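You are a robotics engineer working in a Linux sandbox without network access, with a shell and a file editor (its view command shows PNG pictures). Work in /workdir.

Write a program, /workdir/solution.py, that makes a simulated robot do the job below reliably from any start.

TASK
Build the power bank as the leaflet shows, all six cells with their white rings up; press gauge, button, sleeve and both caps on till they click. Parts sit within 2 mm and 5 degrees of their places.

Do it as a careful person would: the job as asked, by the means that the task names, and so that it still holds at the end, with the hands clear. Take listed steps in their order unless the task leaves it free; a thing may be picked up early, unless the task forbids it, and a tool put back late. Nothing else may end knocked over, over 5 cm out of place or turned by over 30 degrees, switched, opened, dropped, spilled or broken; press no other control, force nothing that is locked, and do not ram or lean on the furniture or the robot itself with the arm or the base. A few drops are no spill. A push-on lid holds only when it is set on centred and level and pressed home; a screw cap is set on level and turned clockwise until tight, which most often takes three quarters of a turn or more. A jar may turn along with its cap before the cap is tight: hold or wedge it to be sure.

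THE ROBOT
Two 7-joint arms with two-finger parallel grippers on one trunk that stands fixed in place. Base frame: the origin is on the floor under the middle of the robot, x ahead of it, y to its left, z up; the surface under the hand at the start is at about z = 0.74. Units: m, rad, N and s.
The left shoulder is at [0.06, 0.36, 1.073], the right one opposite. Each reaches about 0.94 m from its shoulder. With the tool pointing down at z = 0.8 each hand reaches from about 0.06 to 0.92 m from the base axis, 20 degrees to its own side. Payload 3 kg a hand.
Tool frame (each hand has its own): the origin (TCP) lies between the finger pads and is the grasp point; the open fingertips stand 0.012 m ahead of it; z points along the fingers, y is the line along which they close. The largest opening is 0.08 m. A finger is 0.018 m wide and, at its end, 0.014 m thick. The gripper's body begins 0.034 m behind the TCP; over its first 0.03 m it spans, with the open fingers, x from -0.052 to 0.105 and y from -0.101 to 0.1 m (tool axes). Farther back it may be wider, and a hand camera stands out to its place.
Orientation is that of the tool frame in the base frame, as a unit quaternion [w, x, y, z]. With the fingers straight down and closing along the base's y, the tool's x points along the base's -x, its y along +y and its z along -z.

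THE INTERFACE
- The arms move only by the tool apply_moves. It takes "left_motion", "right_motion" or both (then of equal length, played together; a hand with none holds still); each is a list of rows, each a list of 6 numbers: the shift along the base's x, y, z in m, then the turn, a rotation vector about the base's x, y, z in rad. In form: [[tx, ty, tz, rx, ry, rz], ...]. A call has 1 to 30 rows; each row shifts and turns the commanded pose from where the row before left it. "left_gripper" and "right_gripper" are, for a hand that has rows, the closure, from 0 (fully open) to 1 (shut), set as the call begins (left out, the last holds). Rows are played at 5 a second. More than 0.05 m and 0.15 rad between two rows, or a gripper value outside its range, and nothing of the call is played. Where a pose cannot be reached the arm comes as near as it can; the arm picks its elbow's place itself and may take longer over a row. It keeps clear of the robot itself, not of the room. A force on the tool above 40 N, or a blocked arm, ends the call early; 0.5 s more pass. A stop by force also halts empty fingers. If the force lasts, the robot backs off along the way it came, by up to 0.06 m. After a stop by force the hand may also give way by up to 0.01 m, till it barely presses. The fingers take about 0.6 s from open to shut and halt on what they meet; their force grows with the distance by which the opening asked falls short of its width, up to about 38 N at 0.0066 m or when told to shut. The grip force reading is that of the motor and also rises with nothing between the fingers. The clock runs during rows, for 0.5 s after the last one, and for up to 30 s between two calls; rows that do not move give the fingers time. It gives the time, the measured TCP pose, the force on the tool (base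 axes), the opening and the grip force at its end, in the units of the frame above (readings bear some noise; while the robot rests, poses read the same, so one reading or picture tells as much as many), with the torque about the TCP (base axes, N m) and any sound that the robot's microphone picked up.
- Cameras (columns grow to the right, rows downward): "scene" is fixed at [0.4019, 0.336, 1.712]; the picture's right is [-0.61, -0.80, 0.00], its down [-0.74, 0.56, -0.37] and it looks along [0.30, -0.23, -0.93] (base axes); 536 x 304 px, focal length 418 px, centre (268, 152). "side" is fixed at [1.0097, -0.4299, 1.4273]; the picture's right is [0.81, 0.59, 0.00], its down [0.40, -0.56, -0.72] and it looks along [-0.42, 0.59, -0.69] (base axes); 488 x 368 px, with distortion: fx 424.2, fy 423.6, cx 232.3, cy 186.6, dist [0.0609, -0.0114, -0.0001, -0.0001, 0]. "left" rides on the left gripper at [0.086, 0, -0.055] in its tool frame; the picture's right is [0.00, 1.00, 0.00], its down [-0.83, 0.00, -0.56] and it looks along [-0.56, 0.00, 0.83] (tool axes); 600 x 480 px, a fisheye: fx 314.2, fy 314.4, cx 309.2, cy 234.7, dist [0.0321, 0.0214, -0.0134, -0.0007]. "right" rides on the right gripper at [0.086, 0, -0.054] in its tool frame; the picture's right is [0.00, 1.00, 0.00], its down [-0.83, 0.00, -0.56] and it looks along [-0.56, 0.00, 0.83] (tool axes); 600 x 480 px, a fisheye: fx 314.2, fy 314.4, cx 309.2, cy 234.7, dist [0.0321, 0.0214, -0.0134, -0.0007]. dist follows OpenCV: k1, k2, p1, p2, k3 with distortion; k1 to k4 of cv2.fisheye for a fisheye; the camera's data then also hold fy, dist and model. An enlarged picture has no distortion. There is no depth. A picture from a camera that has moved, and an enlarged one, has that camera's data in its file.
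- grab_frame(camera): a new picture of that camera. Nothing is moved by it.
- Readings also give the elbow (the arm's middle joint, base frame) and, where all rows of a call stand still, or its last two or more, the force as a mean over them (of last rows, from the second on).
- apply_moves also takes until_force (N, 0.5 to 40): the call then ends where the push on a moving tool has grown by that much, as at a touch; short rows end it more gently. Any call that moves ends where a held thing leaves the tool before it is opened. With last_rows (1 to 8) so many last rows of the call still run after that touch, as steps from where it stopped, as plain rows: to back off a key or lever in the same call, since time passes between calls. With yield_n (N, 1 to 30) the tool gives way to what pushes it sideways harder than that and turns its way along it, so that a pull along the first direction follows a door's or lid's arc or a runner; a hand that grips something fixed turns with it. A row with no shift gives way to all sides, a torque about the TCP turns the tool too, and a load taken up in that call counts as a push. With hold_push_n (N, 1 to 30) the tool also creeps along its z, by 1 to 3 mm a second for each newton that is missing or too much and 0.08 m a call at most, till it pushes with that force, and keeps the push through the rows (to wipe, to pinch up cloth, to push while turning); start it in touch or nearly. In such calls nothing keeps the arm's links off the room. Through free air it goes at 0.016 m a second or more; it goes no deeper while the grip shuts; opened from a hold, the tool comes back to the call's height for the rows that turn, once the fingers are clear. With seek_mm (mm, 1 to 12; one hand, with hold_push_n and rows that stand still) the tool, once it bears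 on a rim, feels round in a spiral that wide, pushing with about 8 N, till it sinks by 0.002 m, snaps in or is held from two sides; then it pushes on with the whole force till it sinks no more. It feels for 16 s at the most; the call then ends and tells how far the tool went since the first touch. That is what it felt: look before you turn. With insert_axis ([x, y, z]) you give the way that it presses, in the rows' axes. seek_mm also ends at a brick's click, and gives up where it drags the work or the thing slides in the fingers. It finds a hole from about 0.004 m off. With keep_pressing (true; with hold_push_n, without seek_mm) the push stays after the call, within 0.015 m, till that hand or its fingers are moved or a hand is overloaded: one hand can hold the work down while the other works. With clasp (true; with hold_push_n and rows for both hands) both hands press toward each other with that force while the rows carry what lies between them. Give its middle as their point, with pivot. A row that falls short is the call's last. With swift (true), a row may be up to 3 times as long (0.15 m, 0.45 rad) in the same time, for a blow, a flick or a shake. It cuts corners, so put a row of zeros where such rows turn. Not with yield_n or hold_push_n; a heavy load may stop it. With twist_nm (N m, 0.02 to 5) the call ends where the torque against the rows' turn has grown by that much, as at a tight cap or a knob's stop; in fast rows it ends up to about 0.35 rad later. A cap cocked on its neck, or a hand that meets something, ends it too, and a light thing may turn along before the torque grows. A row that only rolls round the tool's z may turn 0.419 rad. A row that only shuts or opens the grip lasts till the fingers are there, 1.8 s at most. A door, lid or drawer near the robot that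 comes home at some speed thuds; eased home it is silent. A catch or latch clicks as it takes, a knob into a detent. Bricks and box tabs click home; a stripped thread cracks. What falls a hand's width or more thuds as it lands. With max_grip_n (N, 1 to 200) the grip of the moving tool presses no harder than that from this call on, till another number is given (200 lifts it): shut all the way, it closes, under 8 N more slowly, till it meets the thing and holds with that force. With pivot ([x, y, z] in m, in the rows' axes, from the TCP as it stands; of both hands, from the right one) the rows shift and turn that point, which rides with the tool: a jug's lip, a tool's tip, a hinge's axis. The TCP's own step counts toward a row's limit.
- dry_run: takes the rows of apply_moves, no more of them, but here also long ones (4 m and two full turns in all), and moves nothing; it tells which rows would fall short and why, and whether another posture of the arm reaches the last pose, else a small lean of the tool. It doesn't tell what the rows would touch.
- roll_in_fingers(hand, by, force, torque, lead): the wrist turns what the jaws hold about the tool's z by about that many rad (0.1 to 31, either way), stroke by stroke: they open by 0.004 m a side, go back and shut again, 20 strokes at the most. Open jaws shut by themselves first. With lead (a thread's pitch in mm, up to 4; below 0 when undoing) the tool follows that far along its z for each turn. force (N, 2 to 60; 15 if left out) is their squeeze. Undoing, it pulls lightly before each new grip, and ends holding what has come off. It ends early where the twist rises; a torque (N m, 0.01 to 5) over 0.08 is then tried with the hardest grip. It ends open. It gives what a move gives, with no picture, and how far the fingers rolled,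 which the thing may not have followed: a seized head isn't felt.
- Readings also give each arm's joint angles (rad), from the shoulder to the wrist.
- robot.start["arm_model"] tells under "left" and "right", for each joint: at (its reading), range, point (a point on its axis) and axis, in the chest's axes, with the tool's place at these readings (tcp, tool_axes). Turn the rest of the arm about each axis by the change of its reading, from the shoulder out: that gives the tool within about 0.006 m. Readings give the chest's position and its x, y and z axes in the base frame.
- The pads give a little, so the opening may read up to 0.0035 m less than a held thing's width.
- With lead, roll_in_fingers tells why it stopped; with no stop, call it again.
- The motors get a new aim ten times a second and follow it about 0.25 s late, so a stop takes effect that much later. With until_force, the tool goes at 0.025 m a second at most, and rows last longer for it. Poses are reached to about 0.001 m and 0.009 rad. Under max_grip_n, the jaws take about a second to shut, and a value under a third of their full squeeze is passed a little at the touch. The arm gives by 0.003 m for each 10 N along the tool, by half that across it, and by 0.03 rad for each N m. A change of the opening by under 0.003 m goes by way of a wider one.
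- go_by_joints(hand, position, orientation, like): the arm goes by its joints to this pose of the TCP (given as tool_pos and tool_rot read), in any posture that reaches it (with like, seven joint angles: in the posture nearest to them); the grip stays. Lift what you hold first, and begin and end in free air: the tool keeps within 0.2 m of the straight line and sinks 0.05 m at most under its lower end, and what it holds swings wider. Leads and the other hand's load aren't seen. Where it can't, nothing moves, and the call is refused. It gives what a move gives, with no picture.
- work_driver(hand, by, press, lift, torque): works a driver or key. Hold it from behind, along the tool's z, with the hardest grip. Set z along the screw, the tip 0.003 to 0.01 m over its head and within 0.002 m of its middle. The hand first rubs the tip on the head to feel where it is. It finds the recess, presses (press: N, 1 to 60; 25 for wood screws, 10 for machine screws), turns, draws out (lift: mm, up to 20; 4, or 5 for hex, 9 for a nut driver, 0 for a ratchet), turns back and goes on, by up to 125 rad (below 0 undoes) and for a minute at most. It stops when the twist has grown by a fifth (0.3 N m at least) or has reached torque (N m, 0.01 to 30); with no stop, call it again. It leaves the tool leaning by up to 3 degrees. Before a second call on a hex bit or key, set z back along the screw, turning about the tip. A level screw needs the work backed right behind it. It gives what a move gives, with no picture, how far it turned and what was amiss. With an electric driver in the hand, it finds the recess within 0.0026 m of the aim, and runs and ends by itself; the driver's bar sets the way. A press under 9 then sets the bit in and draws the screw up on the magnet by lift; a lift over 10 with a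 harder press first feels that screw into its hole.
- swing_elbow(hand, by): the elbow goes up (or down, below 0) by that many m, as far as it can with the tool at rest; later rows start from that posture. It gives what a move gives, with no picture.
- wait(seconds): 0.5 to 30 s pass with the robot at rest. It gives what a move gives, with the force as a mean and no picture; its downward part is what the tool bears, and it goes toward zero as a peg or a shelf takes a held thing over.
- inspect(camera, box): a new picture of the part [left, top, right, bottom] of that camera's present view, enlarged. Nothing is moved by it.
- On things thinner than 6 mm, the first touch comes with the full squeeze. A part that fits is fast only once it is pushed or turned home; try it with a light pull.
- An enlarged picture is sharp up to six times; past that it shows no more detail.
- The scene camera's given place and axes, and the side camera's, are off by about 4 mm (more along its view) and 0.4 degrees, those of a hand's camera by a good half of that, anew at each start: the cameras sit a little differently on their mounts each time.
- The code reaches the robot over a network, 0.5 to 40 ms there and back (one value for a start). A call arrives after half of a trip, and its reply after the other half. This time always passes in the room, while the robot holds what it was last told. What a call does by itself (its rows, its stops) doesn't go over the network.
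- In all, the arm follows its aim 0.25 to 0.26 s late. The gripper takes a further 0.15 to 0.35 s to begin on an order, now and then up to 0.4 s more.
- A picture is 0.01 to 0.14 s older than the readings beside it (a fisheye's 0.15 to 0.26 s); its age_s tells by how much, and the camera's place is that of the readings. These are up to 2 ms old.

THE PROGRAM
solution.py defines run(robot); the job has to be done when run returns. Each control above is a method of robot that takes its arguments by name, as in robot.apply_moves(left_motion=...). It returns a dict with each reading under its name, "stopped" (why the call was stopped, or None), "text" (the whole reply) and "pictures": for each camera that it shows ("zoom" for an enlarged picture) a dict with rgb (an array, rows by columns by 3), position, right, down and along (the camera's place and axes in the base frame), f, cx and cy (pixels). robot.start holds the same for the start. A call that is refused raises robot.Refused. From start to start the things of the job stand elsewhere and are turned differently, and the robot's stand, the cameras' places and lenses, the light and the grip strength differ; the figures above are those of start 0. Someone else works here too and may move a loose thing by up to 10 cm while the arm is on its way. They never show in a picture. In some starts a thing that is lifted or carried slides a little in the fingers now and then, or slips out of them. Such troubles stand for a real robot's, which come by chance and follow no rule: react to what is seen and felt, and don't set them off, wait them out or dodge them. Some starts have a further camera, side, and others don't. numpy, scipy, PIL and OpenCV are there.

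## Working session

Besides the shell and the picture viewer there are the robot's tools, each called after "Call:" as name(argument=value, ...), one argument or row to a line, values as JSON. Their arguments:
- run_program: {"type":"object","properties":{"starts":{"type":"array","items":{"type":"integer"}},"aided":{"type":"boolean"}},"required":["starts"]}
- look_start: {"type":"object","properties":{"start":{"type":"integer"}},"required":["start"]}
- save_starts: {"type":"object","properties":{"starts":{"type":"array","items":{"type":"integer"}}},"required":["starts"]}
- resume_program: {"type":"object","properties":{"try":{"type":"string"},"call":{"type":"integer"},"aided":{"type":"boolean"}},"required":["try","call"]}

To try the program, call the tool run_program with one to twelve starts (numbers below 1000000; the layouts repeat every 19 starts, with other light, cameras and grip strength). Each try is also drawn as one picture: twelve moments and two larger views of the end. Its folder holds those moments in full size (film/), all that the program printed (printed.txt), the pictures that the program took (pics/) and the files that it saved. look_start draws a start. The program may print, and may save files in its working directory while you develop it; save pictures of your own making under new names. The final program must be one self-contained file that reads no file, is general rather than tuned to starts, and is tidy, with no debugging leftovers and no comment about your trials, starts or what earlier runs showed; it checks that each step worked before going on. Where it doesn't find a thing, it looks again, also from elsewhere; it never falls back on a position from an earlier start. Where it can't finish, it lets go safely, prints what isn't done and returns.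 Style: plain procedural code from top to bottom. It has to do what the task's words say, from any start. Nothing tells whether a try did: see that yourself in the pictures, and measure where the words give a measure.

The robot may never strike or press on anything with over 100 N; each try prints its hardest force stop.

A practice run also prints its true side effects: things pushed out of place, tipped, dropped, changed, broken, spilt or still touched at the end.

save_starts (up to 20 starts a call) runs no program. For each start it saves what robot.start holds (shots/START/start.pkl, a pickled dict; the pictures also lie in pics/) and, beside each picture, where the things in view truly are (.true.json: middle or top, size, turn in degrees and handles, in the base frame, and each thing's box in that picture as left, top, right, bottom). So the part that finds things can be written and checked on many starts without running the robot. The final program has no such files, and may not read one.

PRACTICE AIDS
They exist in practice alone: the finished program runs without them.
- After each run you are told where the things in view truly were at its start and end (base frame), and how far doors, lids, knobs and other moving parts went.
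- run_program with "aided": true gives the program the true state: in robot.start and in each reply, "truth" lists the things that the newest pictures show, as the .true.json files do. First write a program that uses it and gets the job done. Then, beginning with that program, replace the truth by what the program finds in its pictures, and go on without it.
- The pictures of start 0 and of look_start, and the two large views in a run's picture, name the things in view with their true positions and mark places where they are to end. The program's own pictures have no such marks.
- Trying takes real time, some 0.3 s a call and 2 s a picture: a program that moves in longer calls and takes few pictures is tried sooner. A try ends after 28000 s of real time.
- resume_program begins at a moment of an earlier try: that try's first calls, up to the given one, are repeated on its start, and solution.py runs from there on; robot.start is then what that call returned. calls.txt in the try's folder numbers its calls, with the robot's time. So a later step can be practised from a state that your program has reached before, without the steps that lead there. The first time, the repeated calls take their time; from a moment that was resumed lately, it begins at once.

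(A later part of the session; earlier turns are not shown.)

```bash
cd /workdir && cat src/p5*.py
```

```text
# ---------------------------------------------------------------- the heights of what stands on the table

GROUND_LOW, GROUND_SIZE, GROUND_PITCH = np.array([0.36, -0.45]), (500, 860), 1.5 * MM


def ground_cells(points):
    return np.clip(((points[..., :2] - GROUND_LOW) / GROUND_PITCH).astype(int), 0, np.array(GROUND_SIZE) - 1)


def ground(things):
    """A map of the greatest height of these things over each place of the table."""
    heights = np.full(GROUND_SIZE, TABLE_Z, np.float32)
    for thing in things:
        points, reach = cloud(thing), 7 if "tray" in thing["name"] else 18
        cells = ground_cells(points)
        low, high = cells.min(0), cells.max(0) + 1
        patch = np.zeros(high - low + 4 * reach, np.float32)
        np.maximum.at(patch, tuple((cells - low + 2 * reach).T), points[:, 2].astype(np.float32))
        patch = cv2.morphologyEx(patch, cv2.MORPH_CLOSE, np.ones((2 * reach + 1, 2 * reach + 1)))
        window = heights[low[0]:high[0], low[1]:high[1]]
        np.maximum(window, patch[2 * reach:-2 * reach, 2 * reach:-2 * reach], out=window)
    return heights


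def widened(heights, margin):
    size = 2 * round(margin / GROUND_PITCH) + 1
    return cv2.dilate(heights, cv2.getStructuringElement(cv2.MORPH_ELLIPSE, (size, size)))


def heights_at(heights, points):
    cells = ground_cells(points)
    return heights.take(cells[..., 0] * GROUND_SIZE[1] + cells[..., 1])


# ---------------------------------------------------------------- finding the things on the table

FIELD_LOW, FIELD_SIZE, FIELD_PITCH = np.array([0.48, -0.32]), (264, 512), 2 * MM
LEVELS = TABLE_Z + MM * np.arange(1, 114, 4)
EDGE_WAYS = np.arange(6) * np.pi / 6
FLOORS = [0, 5, 13]
SURE = 0.6
ALIKE = [{"cell tray", "board tray"}, {"grey", "foot", "top cap"}]
TWINS = {"top cap": [(0, 0, 180)], "blue": [(0, 0, 180)], "gauge": [(90, 0, 0), (180, 0, 0), (270, 0, 0)]}

# For each kind of thing: how many there are, how often it looks the same in a turn about its z,
# the heights (mm) over the table at which it is sought, and the turns (degrees about x, about y) in which it may rest.
KINDS = {
    "cell tray": (1, 1, [0], [(0, 0)]),
    "board tray": (1, 1, [0], [(0, 0)]),
    "leaflet": (1, 1, [0], [(59, 0)]),
    "sleeve": (1, 2, [0, 5], [(0, 0), (90, 0), (0, 90)]),
    "cell": (6, 0, [0, 5], [(0, 0), (22, 0), (45, 0), (68, 0), (90, 0), (180, 0)]),
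    "red": (1, 2, FLOORS, [(0, 0)]),
    "blue": (1, 1, FLOORS, [(0, 0)]),
    "yellow": (1, 2, FLOORS, [(0, 0)]),
    "green": (1, 2, FLOORS, [(0, 0)]),
    "button": (1, 0, [0, 5], [(0, 0), (90, 0)]),
    "grey": (1, 2, [0, 5], [(0, 0)]),
    "foot": (1, 2, [0, 5], [(0, 0)]),
    "top cap": (1, 1, [0, 5], [(0, 0)]),
    "gauge": (1, 2, [0, 5], [(0, 0), (90, 0), (180, 0), (0, 90)]),
    "dust cap": (1, 2, [0, 5], [(0, 0), (90, 0), (62, 0), (115, 0), (0, 65), (0, 115)]),
}
SQUARELY = {"cell tray": 0, "board tray": 0, "leaflet": -np.pi / 2}


def white_balance(views):
    """The colour cast of a camera, from the bright and least green of what it sees on the table."""
    spots = grid(np.arange(0.58, 0.86, 0.005), np.arange(-0.25, 0.6, 0.005), [TABLE_Z])
    logs = np.log(np.vstack([sample(view, pixels_of(view, spots))[framed(view, pixels_of(view, spots))] for view in views]))
    logs = logs[logs.mean(1) > np.median(logs.mean(1)) - 0.3]
    pale = logs @ [1, -2, 1]
    logs = logs[pale > np.quantile(pale, 0.8)]
    return np.median(logs - logs.mean(1, keepdims=True), 0)


def flatten(view):
    """The view's colours and edges as seen from above, on the plane of the table, and the corner of that map."""
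    camera = camera_of(view)
    rays = np.c_[(grid([0, 1], [0, 1]) * view["rgb"].shape[1::-1] - view["centre"]) / view["f"], np.ones(4)] @ camera[:3, :3].T
    ends = camera[:2, 3] + rays[:, :2] * (camera[2, 3] - TABLE_Z) / np.maximum(-rays[:, 2:], 0.2)
    low = np.maximum(ends.min(0), FIELD_LOW - 0.05)
    size = (np.minimum(ends.max(0), FIELD_LOW + np.array(FIELD_SIZE) * FIELD_PITCH + 0.1) - low) // FIELD_PITCH
    xs, ys = [start + (np.arange(3 * count) - 1) * FIELD_PITCH / 3 for start, count in zip(low, size)]
    pixels = pixels_of(view, grid(xs, ys, [TABLE_Z])).reshape(len(xs), len(ys), 2)
    colours = sample(view, pixels)
    mixed = np.log(colours) @ EDGE_MIX
    dx, dy = cv2.Sobel(mixed, -1, 0, 1) / 4, cv2.Sobel(mixed, -1, 1, 0) / 4
    cosine, sine = np.sum(dy * dy - dx * dx, -1), -2 * np.sum(dx * dy, -1)
    power = np.hypot(cosine, sine) + 1e-9
    gain = 255 * np.clip(np.sqrt(np.sqrt(power)) / 0.5 - 0.4, 0, 1) / power
    edges = [gain * np.maximum(cosine * float(np.cos(2 * way)) + sine * float(np.sin(2 * way)), 0) for way in EDGE_WAYS]
    shown = framed(view, pixels)
    maps = [*LOOKS.take(colour_codes(view, colours), 1), *[cv2.dilate(edge.astype(np.uint8), np.ones((3, 3))) for edge in edges]]
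    return np.dstack([cv2.resize(each * shown, None, fx=1 / 3, fy=1 / 3, interpolation=cv2.INTER_AREA) for each in maps]), low


def paint(mask, things, place):
    """Clears the mask where the things show; of a tray, only its edges. Place gives the cells of points."""
    for thing in things:
        if "tray" in thing["name"]:
            for cell in place(out_of(thing["pose"], thing["shape"]["outline"]))[:, ::-1].round().astype(int).tolist():
                cv2.circle(mask, cell, 2, 0, -1)
        else:
            hull = cv2.convexHull(place(cloud(thing))[:, ::-1].round().astype(np.int32))
            cv2.polylines(cv2.fillConvexPoly(mask, hull, 0), [hull], True, 0, 3)
    return mask


def build_field(views, explained=(), levels=LEVELS[:23]):
    """For each level over the table, each colour and each way of an edge: a map of how much all views show it.

    What the explained things account for is left out.
    """
    flats = []
    for view in views:
        if "flat" not in view:
            view["flat"] = flatten(view)
        (flat, low), eye = view["flat"], camera_of(view)[:3, 3]
        mask = paint(np.ones(flat.shape[:2], np.uint8), explained, lambda points: (
            eye[:2] - low + (points - eye)[:, :2] * (eye[2] - TABLE_Z) / np.maximum(eye[2] - points[:, 2:], 0.02)) / FIELD_PITCH)
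        flats.append((flat * mask[..., None], low, eye))
    field = np.zeros((len(LEVELS) + 1, len(COLOURS) + len(EDGE_WAYS), *FIELD_SIZE), np.uint8)
    for maps, level in zip(field, levels):
        total = np.zeros((*FIELD_SIZE, len(maps)), np.uint16)
        for flat, low, eye in flats:
            scale = (eye[2] - level) / (eye[2] - TABLE_Z)
            corner = (eye[:2] + (low - eye[:2]) * scale - FIELD_LOW) / FIELD_PITCH
            first = np.clip(corner, 0, FIELD_SIZE).astype(int)
            last = np.clip(corner + np.array(flat.shape[:2]) * scale, first, FIELD_SIZE).astype(int)
            if (last > first).all():
                warp = np.c_[scale * np.eye(2), (corner - first)[::-1]]
                total[first[0]:last[0], first[1]:last[1]] += cv2.warpAffine(flat, warp, tuple((last - first)[::-1].tolist()))
        maps[:] = np.moveaxis(total * (15 / np.maximum(total[..., :1], 500).astype(np.float32)) + 0.5, 2, 0)
    return field


def some(points, count):
    return points[RANDOM.permutation(len(points))[:count]]


def pattern(thing):
    """What a resting thing shows from above.

    These are its edge points across and along, each with its way, then its faces with their colours, and a ring round it.
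    """
    shape, frame, eye = thing["shape"], thing["pose"], np.array([0.001, 0.001, 50.0])
    marks = edge_marks_from(thing, eye)
    marks = marks[first_met(thing, eye, out_of(frame, marks[:, 0] + 2.5 * shape["pitch"] * marks[:, 2])) == 0]
    ways = marks[:, 1] @ frame[:3, :3].T
    edges = np.c_[out_of(frame, marks[:, 0]), np.arctan2(ways[:, 1], ways[:, 0])][norm(ways[:, :2]) > 0.45]
    across = np.abs(np.sin(edges[:, 3])) < 0.7
    faces = np.c_[out_of(frame, shape["skin"]), shape["colours"]][shape["normals"] @ frame[2, :3] > -0.3]
    covers = first_met(thing, eye, faces[:, :3] + MM * UP)
    shown = (covers == 0) | (covers == faces[:, 3]) | (norm(shape["half"]) < shape["height"] / 4)
    faces = faces[shown & (faces[:, 3] != COLOURS.index("metal"))]
    ring = faces[:, :3] + (4 * MM + shape["radius"] / 10) * unit(RANDOM.normal(size=(len(faces), 3)) * [1, 1, 0])
    ring = ring[first_met(thing, eye, ring, 1.1) == 0]
    return [some(points[points[:, 2] < TABLE_Z + 0.084], 33) for points in (edges[across], edges[~across], faces, ring)]


def field_sum(field, points, channels, weight):
    """For each place of the field, the weighted mean of the channels at these points round it, in 12000ths."""
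    count = FIELD_SIZE[0] * FIELD_SIZE[1]
    x, y = np.round(points[:, :2] / FIELD_PITCH).astype(int).T
    starts = ((np.abs(points[:, 2:3] - LEVELS).argmin(1) * field.shape[1] + channels) * FIELD_SIZE[0] + x) * FIELD_SIZE[1] + y
    scores = np.zeros(count, np.int16)
    for group in np.array_split(starts, len(starts) // 17 + 1):
        total = np.zeros(count, np.uint8)
        for start in group:
            total += field.ravel()[start:start + count]
        scores += total * np.int16(round(800 * weight / max(len(points), 1)))
    return scores.reshape(FIELD_SIZE)


def pattern_scores(field, name, across, along, faces, ring):
    """The score of a pattern at each place of the field."""
    sides = []
    for edges in (across, along):
        ways = np.round(edges[:, 3] / EDGE_WAYS[1]).astype(int)
        sides.append(field_sum(field, edges, len(COLOURS) + ways % 6, 1.0)
                     + field_sum(field, edges[::3], len(COLOURS) + (ways[::3] + 3) % 6, -0.5))
    scores = np.minimum(*sides) // 4 * 3 + np.maximum(*sides) // 4
    own, table = int(np.median(faces[:, 3])), COLOURS.index("table")
    if name in SQUARELY:
        return scores + field_sum(field, faces, table, -0.5) + field_sum(field, ring, table, 0.5)
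    if own > table:
        return scores + field_sum(field, faces, faces[:, 3].astype(int), 1.0) + field_sum(field, ring, own, -0.5)
    scores += field_sum(field, faces, faces[:, 3].astype(int), 0.4)
    return scores if COLOURS[own] == "white" else scores + field_sum(field, ring, own, -0.15)


def resting(name, rotation, floor):
    """A thing with this rotation on a floor of that height, its middle over the origin."""
    thing = new_thing(name, pose(rotation=rotation))
    thing["pose"][:3, 3] = np.r_[-middle(thing)[:2], floor - cloud(thing)[:, 2].min()]
    return thing


def guesses(field, name, rest, floors):
    """Poses in which the field shows a thing of this kind that rests that way, the likeliest first."""
    count, symmetry = KINDS[name][:2]
    thing = resting(name, turn(np.radians([*rest, 0])), TABLE_Z)
    patterns, found = pattern(thing), []
    span = 2 * np.pi / (max(symmetry, 1) if rest[0] % 180 == rest[1] == 0 else 1)
    steps = 1 if symmetry == 0 and rest[0] % 180 == 0 else int(span * norm(cloud(thing)[:, :2]).max() / (3.5 * MM)) + 1
    yaws = SQUARELY[name] + np.radians(np.arange(-12, 13)) if name in SQUARELY else np.arange(steps) * span / steps
    for sector in np.array_split(yaws, 1 if name in SQUARELY else min(len(yaws), round(span / 1.6))):
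        frames = [pose([0, 0, floor * MM], yawed(yaw)) for yaw in sector for floor in floors]
        scores = []
        for frame in frames:
            across, along, faces, ring = [np.c_[out_of(frame, points[:, :3]), points[:, 3:]] for points in patterns]
            twist = [0, 0, 0, np.arctan2(frame[1, 0], frame[0, 0])]
            scores.append(pattern_scores(field, name, across + twist, along + twist, faces, ring))
        best = np.max(scores, 0)
        for _ in range(count + 5):
            cell = np.unravel_index(best.argmax(), FIELD_SIZE)
            frame = frames[np.argmax([each[cell] for each in scores])] @ thing["pose"]
            found.append((best[cell] / 12000, shifted(frame, [*(FIELD_LOW + np.array(cell) * FIELD_PITCH), 0])))
            cv2.circle(best, (int(cell[1]), int(cell[0])), int(thing["shape"]["half"].min() / FIELD_PITCH) + 2, 0, -1)
    found.sort(key=lambda each: -each[0])
    return found


def clashes(thing, things):
    """Whether one of the things, of much the same colour, already takes this one's place."""
    for each in things:
        if each["name"] == thing["name"] or any({each["name"], thing["name"]} <= group for group in ALIKE):
            for inner, outer in ((thing, each), (each, thing)):
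                box = outer["shape"]["corners"][-1] - outer["shape"]["middle"]
                if (np.abs(into(outer["pose"], middle(inner)) - outer["shape"]["middle"]) < box + 7 * MM).all():
                    return True
    return False


def views_of(thing, views):
    return [view for view in views if framed(view, pixels_of(view, cloud(thing)[::9])).mean() > 0.05]


def turned_over(thing, angles):
    """The thing's pose after a turn (degrees) about its own middle."""
    centre = pose(thing["shape"]["middle"])
    return thing["pose"] @ centre @ pose(rotation=turn(np.radians(angles))) @ inverse(centre)


def choose_pose(thing, frames, views, radii, things):
    """Of the thing's pose and these others, takes the one whose edges the views confirm best."""
    twins = [dict(thing, pose=frame) for frame in [thing["pose"], *frames]]
    scores = np.array([refine([twin], views, radii, without(things, thing), tries=20) for twin in twins])
    evidence = (scores - 0.6 * scores.max()) * [twin["marks"] * (1 + 0.03 * twin["pose"][2, 2]) for twin in twins]
    thing["pose"] = twins[np.argmax(evidence)]["pose"]


def find_ring(cell, views, things):
    """Turns a cell's pose so that its top is the end where a ring stands out round the middle."""
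    angles = np.arange(16) * np.pi / 8
    circles = np.vstack([np.c_[np.cos(angles), np.sin(angles), 0 * angles] * radius * MM for radius in (5.4, 1.8)])
    contrasts = cell.setdefault("contrasts", [[], []])
    for end, way in enumerate((-1, 1)):
        points, outward = out_of(cell["pose"], circles + end * cell["shape"]["height"] * UP), way * cell["pose"][:3, 2]
        for view in views:
            if unit(camera_of(view)[:3, 3] - points[0]) @ outward > 0.35 \
                    and in_sight(view, points + MM * outward, without(things, cell)).all():
                light = np.log(sample(view, pixels_of(view, points))[:, 1])
                contrasts[end].append(np.median(light[:16]) - np.median(light[16:]))
    bottom, top = [np.ptp([0, *each]) if each else 0.2 for each in contrasts]
    if bottom > top and (bottom > 0.2 or len(contrasts[1]) > 1):
        cell["pose"] = turned_over(cell, (180, 0, 0))
        contrasts.reverse()


def tell_sides(thing, views, radii, things):
    """Settles which way round a thing lies that looks much the same both ways."""
    if thing["name"] == "cell":
        find_ring(thing, views, things)
    elif thing["name"] in TWINS:
        choose_pose(thing, [turned_over(thing, angles) for angles in TWINS[thing["name"]]], views, radii, things)


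def laid_flat(thing, things):
    """The thing as it would lie on the table, a tray or another thing, or None if it is far from that."""
    frame, centre = thing["pose"], middle(thing)
    axis = np.argmax(np.abs(frame[2, :3]))
    normal = frame[:3, axis] * np.sign(frame[2, axis])
    if KINDS[thing["name"]][1] == 0 and axis != 2:
        normal = unit(UP - frame[:3, 2] * frame[2, 2])
    rotation = turn(swing(normal, UP))
    flat = dict(thing, pose=pose(centre - rotation @ centre, rotation) @ frame)
    bottom = cloud(flat)[:, 2].min()
    under = [each for each in without(things, thing) if "tray" in each["name"] or corners(each)[:, 2].max() < bottom + 3 * MM]
    drop = bottom - np.quantile(heights_at(ground(under), cloud(flat) * 0.75 + centre / 4), 0.8)
    if normal[2] < 0.9 or drop > 8 * MM:
        return None
    return dict(flat, pose=shifted(flat["pose"], -drop * UP))


def locate(thing, views, radii, things, slack=LOOSE):
    """Fits a thing to the views: as lying flat, unless they speak clearly against that."""
    score = refine([thing], views, radii, things, slack)
    flat = laid_flat(thing, things)
    sunken = flat and (corners(thing) - corners(flat))[:, 2].max() < 0.8 * MM
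    flat_score = refine([flat], views, radii, without(things, thing), LEVEL) if flat else 0.0
    thing["flat"] = flat_score > (0.5 if sunken else 0.88) * score
    if thing["flat"]:
        thing["pose"], score = flat["pose"], flat_score
    return score


def best_apart(tried, things, count):
    """The best of the tried things that clash neither with each other nor with the things."""
    chosen = []
    for thing in sorted(tried, key=lambda each: -each["score"]):
        if len(chosen) < count and not clashes(thing, things + chosen):
            chosen.append(thing)
    return chosen


def find_kind(field, views, name, count, things, floors):
    tried, sure = [], []
    slack = LEVEL if name in SQUARELY else LOOSE
    for rest in KINDS[name][3]:
        found = [(likeness, new_thing(name, frame)) for likeness, frame in guesses(field, name, rest, floors)]
        for likeness, thing in [each for each in found if not clashes(each[1], things + sure)][:count + 3]:
            if clashes(thing, sure):
                continue
            seen = views_of(thing, views)
            edges = refine([thing], seen, (7, 5, 3.5, 3), things + sure, slack, every=2 - (name in SQUARELY))
            doubts = sum(kind == name and norm(place - middle(thing)) < 0.01 for kind, place in STATE["mistakes"])
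            thing["score"] = edges * likeness * 0.6 ** doubts
            tried.append(thing)
            sure = best_apart([each for each in tried if each["score"] > SURE], things, count)
            if len(sure) == count:
                return sure
    return best_apart(tried, things, count)


def find_on_stack(views, name, things):
    """The part of this kind that the views show best on top of the stack, in a list."""
    foot = STATE["stack"][0]
    heights = heights_at(ground(STATE["stack"]), 0.8 * cloud(foot) + 0.2 * middle(foot))
    floors = np.unique(np.round((np.quantile(heights, [0.15, 0.6, 1]) - TABLE_Z) / (2 * MM))) * 2
    field = build_field(views_of(foot, views), without(things, *STATE["stack"]), LEVELS)
    places = grid(*map(np.arange, FIELD_SIZE)).reshape(*FIELD_SIZE, 2) * FIELD_PITCH + FIELD_LOW
    field *= norm(places - middle(foot)[:2]) < 0.08
    return find_kind(field, views, name, 1, [each for each in things if each["name"] not in ALIKE[1]], floors)


def find_things(views, field, known):
    """All the things that the views show, beside those that are known."""
    things = list(known)
    for name, (count, _, floors, _) in KINDS.items():
        count -= sum(thing["name"] == name for thing in known)
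        if count <= 0:
            continue
        if name in ("top cap", "gauge", "dust cap"):
            field = build_field(views, things, LEVELS[:9])
        found = find_kind(field, views, name, count, things, floors)
        if name in STATE["strays"] and sum(thing["score"] > SURE for thing in found) < count:
            found = best_apart(found + find_on_stack(views, name, things), [], count)
        for thing in found:
            if name not in SQUARELY:
                locate(thing, views_of(thing, views), (5, 3, 2.5), things)
                tell_sides(thing, views_of(thing, views), (4, 3), things)
            if name in SQUARELY or thing["score"] > (0.25 if name in ("button", "cell") else 0.1):
                things.append(thing)
    return things


def find_stack(views, field):
    """Finds what has been built, near its last place or else wherever its top part shows."""
    stack, tried = STATE["stack"], []
    top = [thing for thing in stack if thing["name"] not in ("cell", "gauge", "button", "dust cap")][-1]
    height = (top["pose"][2, 3] - stack[0]["pose"][2, 3]) / MM
    for frame in [top["pose"]] + [each[1] for each in guesses(field, top["name"], (0, 0), [height, height + 5])[:4]]:
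        for twist in (0, np.pi):
            change = frame @ pose(rotation=yawed(twist)) @ inverse(top["pose"])
            group = [dict(thing, pose=change @ thing["pose"]) for thing in stack]
            tried.append((refine(group, views_of(group[0], views), (7, 5, 3.5, 3), slack=LEVEL, every=2), group))
        if tried[0][0] > 0.4:
            break
    scores = [score + 0.05 * (number == 0) for number, (score, _) in enumerate(tried)]
    for thing, found in zip(stack, tried[np.argmax(scores)][1]):
        thing["pose"] = found["pose"]


def photograph_table(hand, columns):
    """Pictures of the table in front of this arm from three sides, from other places at each survey."""
    use(hand)
    views, offset = [], 0.025 * np.sin(STATE["surveys"] * np.array([2.0, 1.3, 0.0]))
    for (x, y), yaw, order in (((0.76, 0.1), -1.4, 1), ((0.6, 0.0), 0.0, -1), ((0.75, -0.1), 1.25, 1)):
        for column in columns[::order]:
            rotation = yawed(yaw) @ DOWN
            frame = pose([x, column + y, 1.055] + offset - rotation @ STATE["mount"][hand][:3, 3], rotation)
            while strain(hand, frame) >= 1 and frame[0, 3] > 0.5:
                frame = shifted(frame, [-0.01, 0, 0])
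            with suppress(Trouble):
                move(hand, [[frame]])
            views += [shoot(hand, grid(row + np.array([-0.125, 0, 0.125]), column + np.array([-0.13, 0, 0.13]), [TABLE_Z]))
                      for row in (0.635, 0.865)]
    with suppress(Trouble):
        move(hand, [[HOME[hand]]])
    if hand not in STATE["white"]:
        STATE["white"][hand] = white_balance(views)
    return views


def survey():
    """Finds all things anew. Those that were last known over the stack, or near that, may have landed on it."""
    STATE["strays"] |= {thing["name"] for foot in STATE["stack"][:1] for thing in without(STATE["things"], *STATE["stack"])
                        if norm((middle(thing) - middle(foot))[:2]) < 0.15 and cloud(thing)[:, 2].min() > foot["pose"][2, 3] + 3 * MM
                        and thing["name"] not in SQUARELY}
    views = photograph_table("right", [-0.16]) + photograph_table("left", [0.08, 0.32, 0.56])
    field = build_field(views)
    if STATE["stack"]:
        find_stack(views, field)
    STATE.update(things=find_things(views, field, STATE["stack"]), unsure=False, surveys=STATE["surveys"] + 1)
```

```bash
cd /workdir && grep -nE "^(LOOSE|LEVEL|NEAR|STEADY|IN_GRIP|SLID|ASKEW|def )" src/p4*.py src/p2*.py; sed -n '/^def refine/,/^def calib/p' src/p4*.py | head -90; cat dev/trace.py; cat dev/opt.py
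```

```text
src/p4_fit.py:9:LOOSE = (10 * MM, 10 * MM, 5 * MM, 0.2, 0.2, 0.3)
src/p4_fit.py:10:NEAR = (4 * MM, 4 * MM, 1 * MM, 0.05, 0.05, 0.1)
src/p4_fit.py:11:LEVEL = (10 * MM, 10 * MM, 0.02 * MM, 0.0005, 0.0005, 0.3)
src/p4_fit.py:12:STEADY = (1 * MM, 1 * MM, 0.05 * MM, 0.001, 0.001, 0.02)
src/p4_fit.py:13:ASKEW = (2 * MM, 2 * MM, 3 * MM, 0.1, 0.1, 0.05)
src/p4_fit.py:14:IN_GRIP = (0.7 * MM, 0.4 * MM, 0.3 * MM, 0.015, 0.025, 0.02)
src/p4_fit.py:15:SLID = (4 * MM, 0.4 * MM, 4 * MM, 0.03, 0.15, 0.03)
src/p4_fit.py:23:def colour_table():
src/p4_fit.py:39:def colour_codes(view, colours):
src/p4_fit.py:48:def camera_of(view):
src/p4_fit.py:52:def pixels_of(view, points):
src/p4_fit.py:57:def framed(view, pixels):
src/p4_fit.py:61:def sample(view, pixels, level=0):
src/p4_fit.py:72:def crossing(low, high, start, spans, reach):
src/p4_fit.py:80:def first_met(thing, eye, points, reach=1.0):
src/p4_fit.py:93:def in_sight(view, points, things):
src/p4_fit.py:113:def finger_marks(view):
src/p4_fit.py:121:def edge_marks_from(thing, eye):
src/p4_fit.py:132:def edge_marks(thing, view, others=(), every=1):
src/p4_fit.py:141:def edge_lines(frame, marks, view):
src/p4_fit.py:150:def edge_sides(thing, marks, view):
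src/p4_fit.py:160:def side_match(codes, sides):
src/p4_fit.py:171:def edge_peaks(thing, marks, sides, view, step, centre):
src/p4_fit.py:193:def best_change(strengths, places, trust, rates, prior, expected, tries):
src/p4_fit.py:212:def refine(group, views, radii, others=(), slack=LOOSE, axes=np.eye(3), every=1, tries=40):
src/p4_fit.py:238:def fit_mount(hand, views):
src/p4_fit.py:250:def calibrate(hand):
src/p2_shapes.py:3:def slab(width, length, radius, bottom, top, colour, at=(0, 0)):
src/p2_shapes.py:8:def disc(diameter, bottom, top, colour, at=(0, 0)):
src/p2_shapes.py:56:def outline(piece, spacing):
src/p2_shapes.py:73:def stuff(shape, points):
src/p2_shapes.py:81:def build_layers(pieces):
src/p2_shapes.py:96:def build_rims(shape, pieces, spacing):
src/p2_shapes.py:119:def build_skin(shape, pieces, spacing):
src/p2_shapes.py:136:def build_posts(pieces, spacing):
src/p2_shapes.py:148:def build_shape(pieces):
src/p2_shapes.py:162:def new_thing(name, frame):
src/p2_shapes.py:168:def without(things, *left_out):
src/p2_shapes.py:172:def middle(thing):
src/p2_shapes.py:176:def corners(thing):
src/p2_shapes.py:180:def cloud(thing):
src/p2_shapes.py:184:def gripper_boxes(gap):
src/p2_shapes.py:193:def box_distance(boxes, points):
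def refine(group, views, radii, others=(), slack=LOOSE, axes=np.eye(3), every=1, tries=40):
    """Fits a rigid group of things to the pictures and gives the share of its visible edges that they confirm.

    Each radius (mm) is one round of search. The slack tells how far the pose may be off, along and about the axes.
    """
    prior = np.kron(np.eye(2), axes.T) / np.array(slack)[:, None]
    moved, score, group[0]["marks"] = np.zeros(6), 0.0, 0.0
    for number, radius in enumerate(radii):
        if number % 2 == 0:
            sights = [(thing, edge_marks(thing, view, group + without(others, *group), every), view)
                      for thing in group for view in views]
            sights = [(thing, marks, edge_sides(thing, marks, view), view)
                      for thing, marks, view in sights if len(marks) * every >= 12]
        if not sights:
            return 0.0
        centre = middle(group[0])
        peaks = [np.vstack(each) for each in zip(*[edge_peaks(*sight, radius * MM / 6, centre) for sight in sights])]
        change, score = best_change(*peaks, prior.T @ prior, -moved, tries)
        rotation = turn(change[3:])
        for thing in group:
            thing["pose"] = pose(centre + change[:3] - rotation @ centre, rotation) @ thing["pose"]
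        group[0]["marks"] = peaks[2].sum()
        moved += change
    return score


def fit_mount(hand, views):
    """Where the camera sees the open fingers, sought from several beginnings; and how well they show there."""
    views, fits = [dict(view, tool=np.eye(4), gap=0.08) for view in views], []
    for start in sorted(grid(*[[0, -3.5 * MM, 3.5 * MM]] * 3), key=norm):
        fingers = {"name": "fingers", "pose": pose(start), "shape": {"middle": np.zeros(3)}}
        score = refine([fingers], views, (7, 5, 3, 1.5, 0.7, 0.4), slack=[2.5 * MM] * 3 + [0.003] * 3, tries=150)
        fits.append((score, fingers["pose"]))
        if len(fits) > 2 and max(score for score, _ in fits) > 0.7:
            break
    return max(fits, key=lambda fit: fit[0])


def calibrate(hand):


import sys, os, traceback
TR = dict(n=0, truth=[], views=[], depth=0, quiet=0, pics=0, t=0.0, t0=time.time(), lim=99, real=3300)
def log(*a):
    with open('log.txt', 'a') as f: print('%4d %6.1f' % (TR['n'], TR['t']), '  ' * TR['depth'] + ' '.join(str(x) for x in a), file=f)
def caller():
    f = sys._getframe(2); names = []
    while f and len(names) < 4:
        n = f.f_code.co_name
        if n not in ('f', 'w', 'send', 'play', '<listcomp>', 'run', 'run0', 'build', '<module>', 'do_step') and f.f_globals is globals(): names.append(n)
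        f = f.f_back
    return '<'.join(names)
class Spy:
    def __init__(s, r): s.r = r; s.start = r.start; s.Refused = r.Refused
    def __getattr__(s, n):
        def f(**k):
            try: r = getattr(s.r, n)(**k)
            except s.Refused as e:
                log('REFUSED', n, str(e)[:200]); raise
            TR['n'] += 1; TR['t'] = r.get('time', TR['t'])
            if r.get('truth'): TR['truth'] = r['truth']
            if n == 'dry_run':
                if 'fall short' in r['text']: log('DRY', r['text'].split('\n')[0][:260])
            elif n != 'inspect':
                h = k.get('hand') or ('left' if 'left_motion' in k else 'right'); w, x, y, z = r[h + '_tool_rot']
                T = pose(r[h + '_tool_pos'], Rotation.from_quat([x, y, z, w]).as_matrix()) @ pose(rotation=DOWN)
                extra = [l for l in r['text'].split('\n') if not l.startswith(('stops so far', 'left_', 'right_', 'time', 'chest', 'truth', 'left joints', 'right joints')) and l.strip()]
                with open('moves.txt', 'a') as o:
                    print('%4d %6.1f' % (TR['n'], TR['t']), h[0], caller(), len(k.get(h + '_motion', [])), desc(T), 'F', np.array(r[h + '_contact_force']), 'gap %.1f/%.0f' % (r[h + '_finger_gap'] * 1e3, r[h + '_finger_force']), 'q%.1f' % np.abs(np.array(r[h + '_joint angles'])[[0, 2, 4]]).max(), ' | '.join(extra)[:160], file=o)
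                if n == 'apply_moves':
                    with open('aims.txt', 'a') as o: print(TR['n'], int(h == 'left'), len(k[h + '_motion']), int('until_force' in k), int(bool(r['stopped'])), *np.round(np.r_[STATE['aim'][h][:3, 3], np.sum(k[h + '_motion'], 0)[:3], r[h + '_tool_pos']] * 1e3, 2), *np.round(r[h + '_contact_force'], 1), file=o)
                for l in extra:
                    if 'heard' in l: log('##', l)
            return r
        return f
def near_truth(th):
    c = [w for w in true_things(TR['truth']) if w['name'] == th['name']]
    if not c: return ''
    w = min(c, key=lambda w: norm(middle(w) - middle(th)))
    return 'err %s yaw %.1f T%d' % (np.round((middle(th) - middle(w)) * 1e3, 1), np.degrees(wrapped(2 * (yaw_of(th['pose']) - yaw_of(w['pose']))) / 2), w['tilt'])
def dump_views(tag, things):
    for v in TR['views']:
        TR['pics'] += 1; name = 'v/%04d_%s' % (v['call'], tag.replace(' ', ''))
        cv2.imwrite(name + '.jpg', draw(v, v.get('drawn', things), ()) if 'img' not in v else v['img'], [cv2.IMWRITE_JPEG_QUALITY, 85])
        if KEEP: pickle.dump(dict(view={k: x for k, x in v.items() if k in ('rgb', 'f', 'centre', 'hand', 'gap', 'tool')}, mount=STATE['mount'], given=STATE['given_mount'], white=STATE['white'], poses=[(t['name'], t['pose']) for t in STATE['things']], before=v['before'], truth=v['truth']), open(name + '.pkl', 'wb'))
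    TR['views'] = []
KEEP = True
def wrap(name, after=None, quiet=False):
    g = globals()[name]
    def w(*a, **k):
        TR['quiet'] += quiet; TR['depth'] += 1; c0 = time.process_time(); r = None
        try:
            r = g(*a, **k); return r
        except Trouble as e:
            log('TROUBLE in', name, e); raise
        finally:
            TR['quiet'] -= quiet; TR['depth'] -= 1
            try:
                if after: after(r, time.process_time() - c0, *a, **k)
            except Exception: log(traceback.format_exc())
    globals()[name] = w
def a_shoot(r, dt, *a):
    if r is None: return
    r['call'] = TR['n']
    if not TR['quiet'] or TR.get('survey'):
        r['before'] = [(t['name'], t['pose']) for t in STATE['things']]; r['truth'] = TR['truth']; (TR['survey'] if TR['quiet'] else TR['views']).append(r)
def a_refine(r, dt, group, views, radii, others=(), slack=LOOSE, *a, **k):
    if TR['quiet'] or r is None: return
    nm = [n for n in ('LOOSE', 'NEAR', 'LEVEL', 'STEADY', 'ASKEW', 'IN_GRIP', 'SLID') if n in globals() and globals()[n] is slack]
    log('refine', '+'.join(t['name'] for t in group)[:30], [v.get('call') for v in views], nm[0] if nm else '', 's=%.2f n=%.0f' % (r, group[0].get('marks', 0)), desc(group[0]['pose']))
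    if group[0]['name'] != 'fingers':
        for v in views:
            v.setdefault('last', {}).update({t['name'] + (str(np.round(t['pose'][:2, 3] * 50)) if t['name'] == 'cell' else ''): dict(t) for t in group})
def a_plan(r, dt, step, targets):
    if not r: log('NO PLAN', step['name'], '%.1fs' % dt)
    else: log('PLAN', step['name'], ':', r['thing']['name'], r['hand'], 'seat' if 'seat' in r else 'stage', 'cost %.1f' % r['cost'], 'from', desc(r['thing']['pose']), 'to', desc(r['goal']), 'w %.0f' % (r['grip']['width'] * 1e3), 'm', r['margin'], 'tool', desc(grip_frame(r) @ pose(rotation=DOWN)), '%.1fs' % dt)
def flush(tag, things):
    for v in TR['views']: v['drawn'] = things
    dump_views(tag, things)
def a_thing(tag):
    def f(r, dt, *a):
        th = ([x['thing'] for x in a if isinstance(x, dict) and 'thing' in x] + [x for x in a if isinstance(x, dict) and 'shape' in x])[0]
        log(tag.upper(), th['name'], desc(th['pose']), near_truth(th), 'flat' if th.get('flat') else '', '' if r is None or tag == 'aim' else r, '%.1fs' % dt)
        for v in TR['views']: v['drawn'] = list(v.get('last', {}).values())
        dump_views(tag + '_' + th['name'], [])
    return f
def a_grip(r, dt, *a, **k):
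    h = STATE['held']
    if h: log('grip', desc(h['grip'] @ pose(rotation=DOWN)))
def a_survey(r, dt):
    log('SURVEY %.0fs' % dt, len(STATE['things']))
    for t in STATE['things']: log('   ', t['name'], desc(t['pose']), '%.2f' % t.get('score', 0))
    pickle.dump(dict(V=[{k: x for k, x in v.items() if k in ('rgb', 'f', 'centre', 'hand', 'gap', 'tool')} for v in TR['survey'][1:]], mount=STATE['mount'], given=STATE['given_mount'], truth=[t for v in TR['survey'][1:] for t in v['truth']], stack=[(t['name'], t['pose']) for t in STATE['stack']]), open('survey%d.pkl' % TR['n'], 'wb')) if KEEP and STATE['surveys'] > 1 else 0
    TR['survey'] = [0]
TR['survey'] = [0]
wrap('shoot', a_shoot); wrap('refine', a_refine); wrap('next_transfer', a_plan, True); wrap('survey', a_survey, True); wrap('check_grip', a_grip)
wrap('choose_pose', lambda r, dt, th, *a: log('choose', th['name'], desc(th['pose'])) if not TR['quiet'] else 0, True)
for _n in ('examine', 'take', 'aim', 'sits_right', 'insert'): wrap(_n, a_thing(_n))
for _n in ('feel_in', 'press_home', 'square_up', 'let_go', 'set_down', 'clear_hands', 'unwind', 'examine_anyhow', 'free_hand', 'grip_sleeve', 'level_top_cap'):
    wrap(_n, lambda r, dt, *a, _n=_n: log(_n, 'done', r if r is not None else ''))
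def light(x):
    if isinstance(x, dict):
        for k in ('pyramid', 'flat', 'last', 'drawn'):
            if 'rgb' in x: x.pop(k, 0)
    return x
do_step0 = do_step
def do_step(step):
    if step.get('no', 0) >= TR['lim'] or time.time() - TR['t0'] > TR['real']: raise KeyboardInterrupt
    for t in STATE['things']:
        for v in t.get('views', []): light(v)
    S = {k: v for k, v in STATE.items() if k not in ('robot', 'reply', 'tried', 'lens')}
    shapes = [(t, t.pop('shape')) for t in {id(t): t for t in STATE['things'] + STATE['stack']}.values()]
    try: pickle.dump((S, step['no']), open('state%d.pkl' % TR['n'], 'wb'))
    finally:
        for t, s in shapes: t['shape'] = s
    log('==== STEP', step['no'], step['name'], 'real %.0f' % (time.time() - TR['t0']))
    return do_step0(step)
steps0 = leaflet_steps
def leaflet_steps():
    steps = steps0()
    for i, s in enumerate(steps): s['no'] = i
    return steps
def print(*a, **k):
    import builtins
    if 'file' in k: return builtins.print(*a, **k)
    log('>>', *a)
    if 'in place' not in str(a[0]): builtins.print(*a)
run0 = run
def run(robot):
    os.makedirs('v', exist_ok=True); robot = Spy(robot)
    try: run0(robot)
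    except KeyboardInterrupt: print('limit')
    except Exception:
        log(traceback.format_exc()); raise
    finally: log('END real %.0f' % (time.time() - TR['t0']))
TR['lim']=99; KEEP=False; TR['real']=9000
```

```bash
cd /workdir && sed -n 1,110p src/p2*.py
```

```text
# ---------------------------------------------------------------- the shapes of the parts

def slab(width, length, radius, bottom, top, colour, at=(0, 0)):
    """A prism with rounded corners. One without a colour is cut out of those before it."""
    return (*at, width, length, radius, bottom, top, colour)


def disc(diameter, bottom, top, colour, at=(0, 0)):
    return slab(diameter, diameter, diameter / 2, bottom, top, colour, at)


CELL_PLACES = grid([-10.5, 10.5], [-21.0, 0.0, 21.0])
PIN_PLACES = grid([0.0], [-10.5, 10.5])
POCKET_PLACES = grid([-92.0, -30.0], [-60.0, -2.0, 56.0])
SWITCH_PLACE, PORT_PLACE = (0, -23), (0, 23)

SLABS = {
    "foot": [slab(52.2, 73.2, 6, 0, 4, "black"), slab(48, 69, 4, 4, 10, "black"), slab(44.7, 65.7, 2.3, 3, 10, None)],
    "green": [slab(44, 65, 2.2, 0, 1.6, "green")] + [disc(10, 1.6, 1.9, "metal", at) for at in CELL_PLACES],
    "grey": [slab(44, 65, 2.2, 0, 11.6, "grey")] + [disc(18.9, 1.6, 11.6, None, at) for at in CELL_PLACES]
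            + [disc(12, 0, 1.6, None, at) for at in CELL_PLACES],
    "cell": [disc(14, 0, 0.6, "metal"), disc(18.3, 0.6, 64.1, "purple"), disc(14, 64.1, 64.6, "white"),
             disc(7.8, 64.6, 64.9, "metal")],
    "red": [slab(44, 65, 2.2, 0, 9.6, "red")] + [disc(18.8, 0, 8, None, at) for at in CELL_PLACES]
           + [disc(12, 8, 9.6, None, at) for at in CELL_PLACES] + [disc(2.9, 9.6, 15.2, "red", at) for at in PIN_PLACES],
    "yellow": [slab(43, 64, 2.2, 0, 1.1, "yellow")] + [slab(8, 54, 0, 1.1, 1.2, "metal", (x, 0)) for x in (-10.5, 10.5)]
              + [disc(3.8, 0, 1.1, None, at) for at in PIN_PLACES],
    "blue": [slab(43, 64, 2.2, 0, 1.6, "blue"), slab(29.2, 15.2, 0, 1.6, 3.6, "black"), slab(26.7, 12.7, 0, 1.6, 3.6, None),
             slab(15.4, 8, 0, 1.6, 12.7, "metal", PORT_PLACE), slab(12.8, 5.4, 0, 1.6, 12.7, None, PORT_PLACE),
             slab(6, 6, 0, 1.6, 4.6, "metal", SWITCH_PLACE), disc(3.4, 4.6, 6.2, "black", SWITCH_PLACE),
             slab(7, 7, 0, 1.6, 5.1, "black", (-14, -23))] + [disc(3.8, 0, 1.6, None, at) for at in PIN_PLACES],
    "gauge": [slab(26, 12, 0.5, 0, 10, "white"), slab(25, 11, 0, 9.8, 10, "black")]
             + [slab(3.6, 5, 0, 9.8, 10, "metal", (x, 0)) for x in (-8.1, -2.7, 2.7, 8.1)],
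    "button": [disc(10.3, 0.2, 3.8, "orange"), disc(10, 3.8, 9.8, "orange"), disc(8.7, 9.8, 10.6, "orange")],
    "sleeve": [slab(52.3, 73.3, 6.2, 0, 80, "teal"), slab(48.75, 69.85, 3.8, 0, 80, None)],
    "top cap": [slab(48, 69, 4, 0, 4, "black"), slab(52.2, 73.2, 6, 4, 8, "black"), disc(11.4, 0, 8, None, SWITCH_PLACE),
                slab(27.4, 13.4, 1, 0, 8, None), slab(16.7, 9.3, 1, 0, 8, None, PORT_PLACE)],
    "dust cap": [slab(12, 4.8, 0.5, 0, 6.5, "white"), slab(19, 12, 2.7, 6.5, 9, "white"),
                 slab(12, 4, 1.3, 9, 17.2, "white")],
    "cell tray": [slab(260, 230, 6, 0, 5, "white"), slab(52, 31.5, 1, 5, 14, "pink", (75, -75))]
                 + [slab(25, 25, 4, 5, 18, "white", at) for at in POCKET_PLACES]
                 + [slab(19.2, 19.2, 1, 5, 18, None, at) for at in POCKET_PLACES],
    "board tray": [slab(260, 230, 6, 0, 5, "white"), slab(52, 31.5, 1, 5, 14, "pink", (-75, 75)),
                   slab(52, 31.5, 1, 5, 14, "pink", (-75, -2)), slab(11.6, 19, 1, 5, 15, "pink", (71, -88)),
                   slab(5.7, 13, 0, 5, 15, None, (71, -88))],
    "leaflet": [slab(420, 300, 0, 0, 4, "white")],
}
COLOURS = ["air", "black", "grey", "white", "metal", "table", "green", "purple", "red", "yellow", "blue", "orange",
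           "teal", "pink"]
SHAPES = {}
FINGER_EDGES = [[(8.85, 9.37, -5.82), (8.73, 9.34, 8.08)], [(8.85, 1, -5.82), (8.85, 8, -5.82)],
                [(-8.54, 1, -5.97), (-8.54, 8, -5.97)], [(8.85, 7.95, -6.21), (-8.75, 7.81, -6.37)],
                [(8.31, 1, 9.67), (8.31, 9, 9.67)]]


def outline(piece, spacing):
    """Points round a slab, with the outward normal at each."""
    x, y, width, length, radius = piece[:5]
    corners = np.array([(1, 1), (-1, 1), (-1, -1), (1, -1)]) * [width / 2 - radius, length / 2 - radius]
    points, normals = [], []
    for quarter in range(4):
        count = int(round(radius * np.pi / 2 / spacing + (0.5 if radius > 1 else 0)))
        angles = (quarter + (np.arange(count) + 0.5) / max(count, 1)) * np.pi / 2
        side = corners[(quarter + 1) % 4] - corners[quarter]
        steps = int(round(norm(side) / spacing))
        angles = np.r_[angles, np.full(steps, (quarter + 1) * np.pi / 2)]
        along = np.r_[np.zeros(count), (np.arange(steps) + 0.5) / max(steps, 1)]
        normals.append(np.c_[np.cos(angles), np.sin(angles)])
        points.append(corners[quarter] + radius * normals[-1] + along[:, None] * side)
    return np.vstack(points) + [x, y], np.vstack(normals)


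def stuff(shape, points):
    """The number of the colour of what lies at these points of a shape's own frame; 0 for air."""
    layers = shape["layers"]
    column, row = [np.clip((points[..., axis] + shape["half"][axis]) / shape["pitch"] + 1, 0, layers.shape[axis + 1] - 1).astype(int)
                   for axis in (0, 1)]
    return layers.take((np.searchsorted(shape["levels"], points[..., 2]) * layers.shape[1] + column) * layers.shape[2] + row)


def build_layers(pieces):
    sizes = np.array([piece[:7] for piece in pieces], float)
    half = (np.abs(sizes[:, :2]) + sizes[:, 2:4] / 2).max(0)
    levels, pitch = np.unique(sizes[:, 5:7]), max(0.1, half.max() / 400)
    xs, ys = [(np.arange(int(2 * side / pitch) + 4) - 0.5) * pitch - side for side in half]
    layers = np.zeros((len(levels) + 1, len(xs), len(ys)), np.uint8)
    for x, y, width, length, radius, bottom, top, colour in pieces:
        beyond_x = np.maximum(np.abs(xs - x) - width / 2 + radius, 0)[:, None]
        beyond_y = np.maximum(np.abs(ys - y) - length / 2 + radius, 0)[None]
        within = np.hypot(beyond_x, beyond_y) <= radius
        for layer in layers[np.searchsorted(levels, bottom) + 1:np.searchsorted(levels, top) + 1]:
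            layer[within] = COLOURS.index(colour or "air")
    return {"layers": layers, "levels": levels * MM, "pitch": pitch * MM, "half": half * MM, "height": levels[-1] * MM}


def build_rims(shape, pieces, spacing):
    """Points on the level edges: their places, their directions, and the way into the air from each.

    A direction is the longer the better its kind of edge can be seen.
    """
    rims = []
    for piece in pieces:
        points, normals = outline(piece, spacing)
        for z in piece[5:7]:
            place = np.c_[points, np.full(len(points), z)] * MM
            ways = np.array([np.c_[normals * out, np.full(len(points), up)] for out in (-1, 1) for up in (-1, 1)])
            around = stuff(shape, place + ways * [2 * shape["pitch"], 2 * shape["pitch"], 0.05 * MM])
            level = (around[0] == around[2]) & (around[1] == around[3])
            upright = (around[0] == around[1]) & (around[2] == around[3])
            airy = around == 0
```

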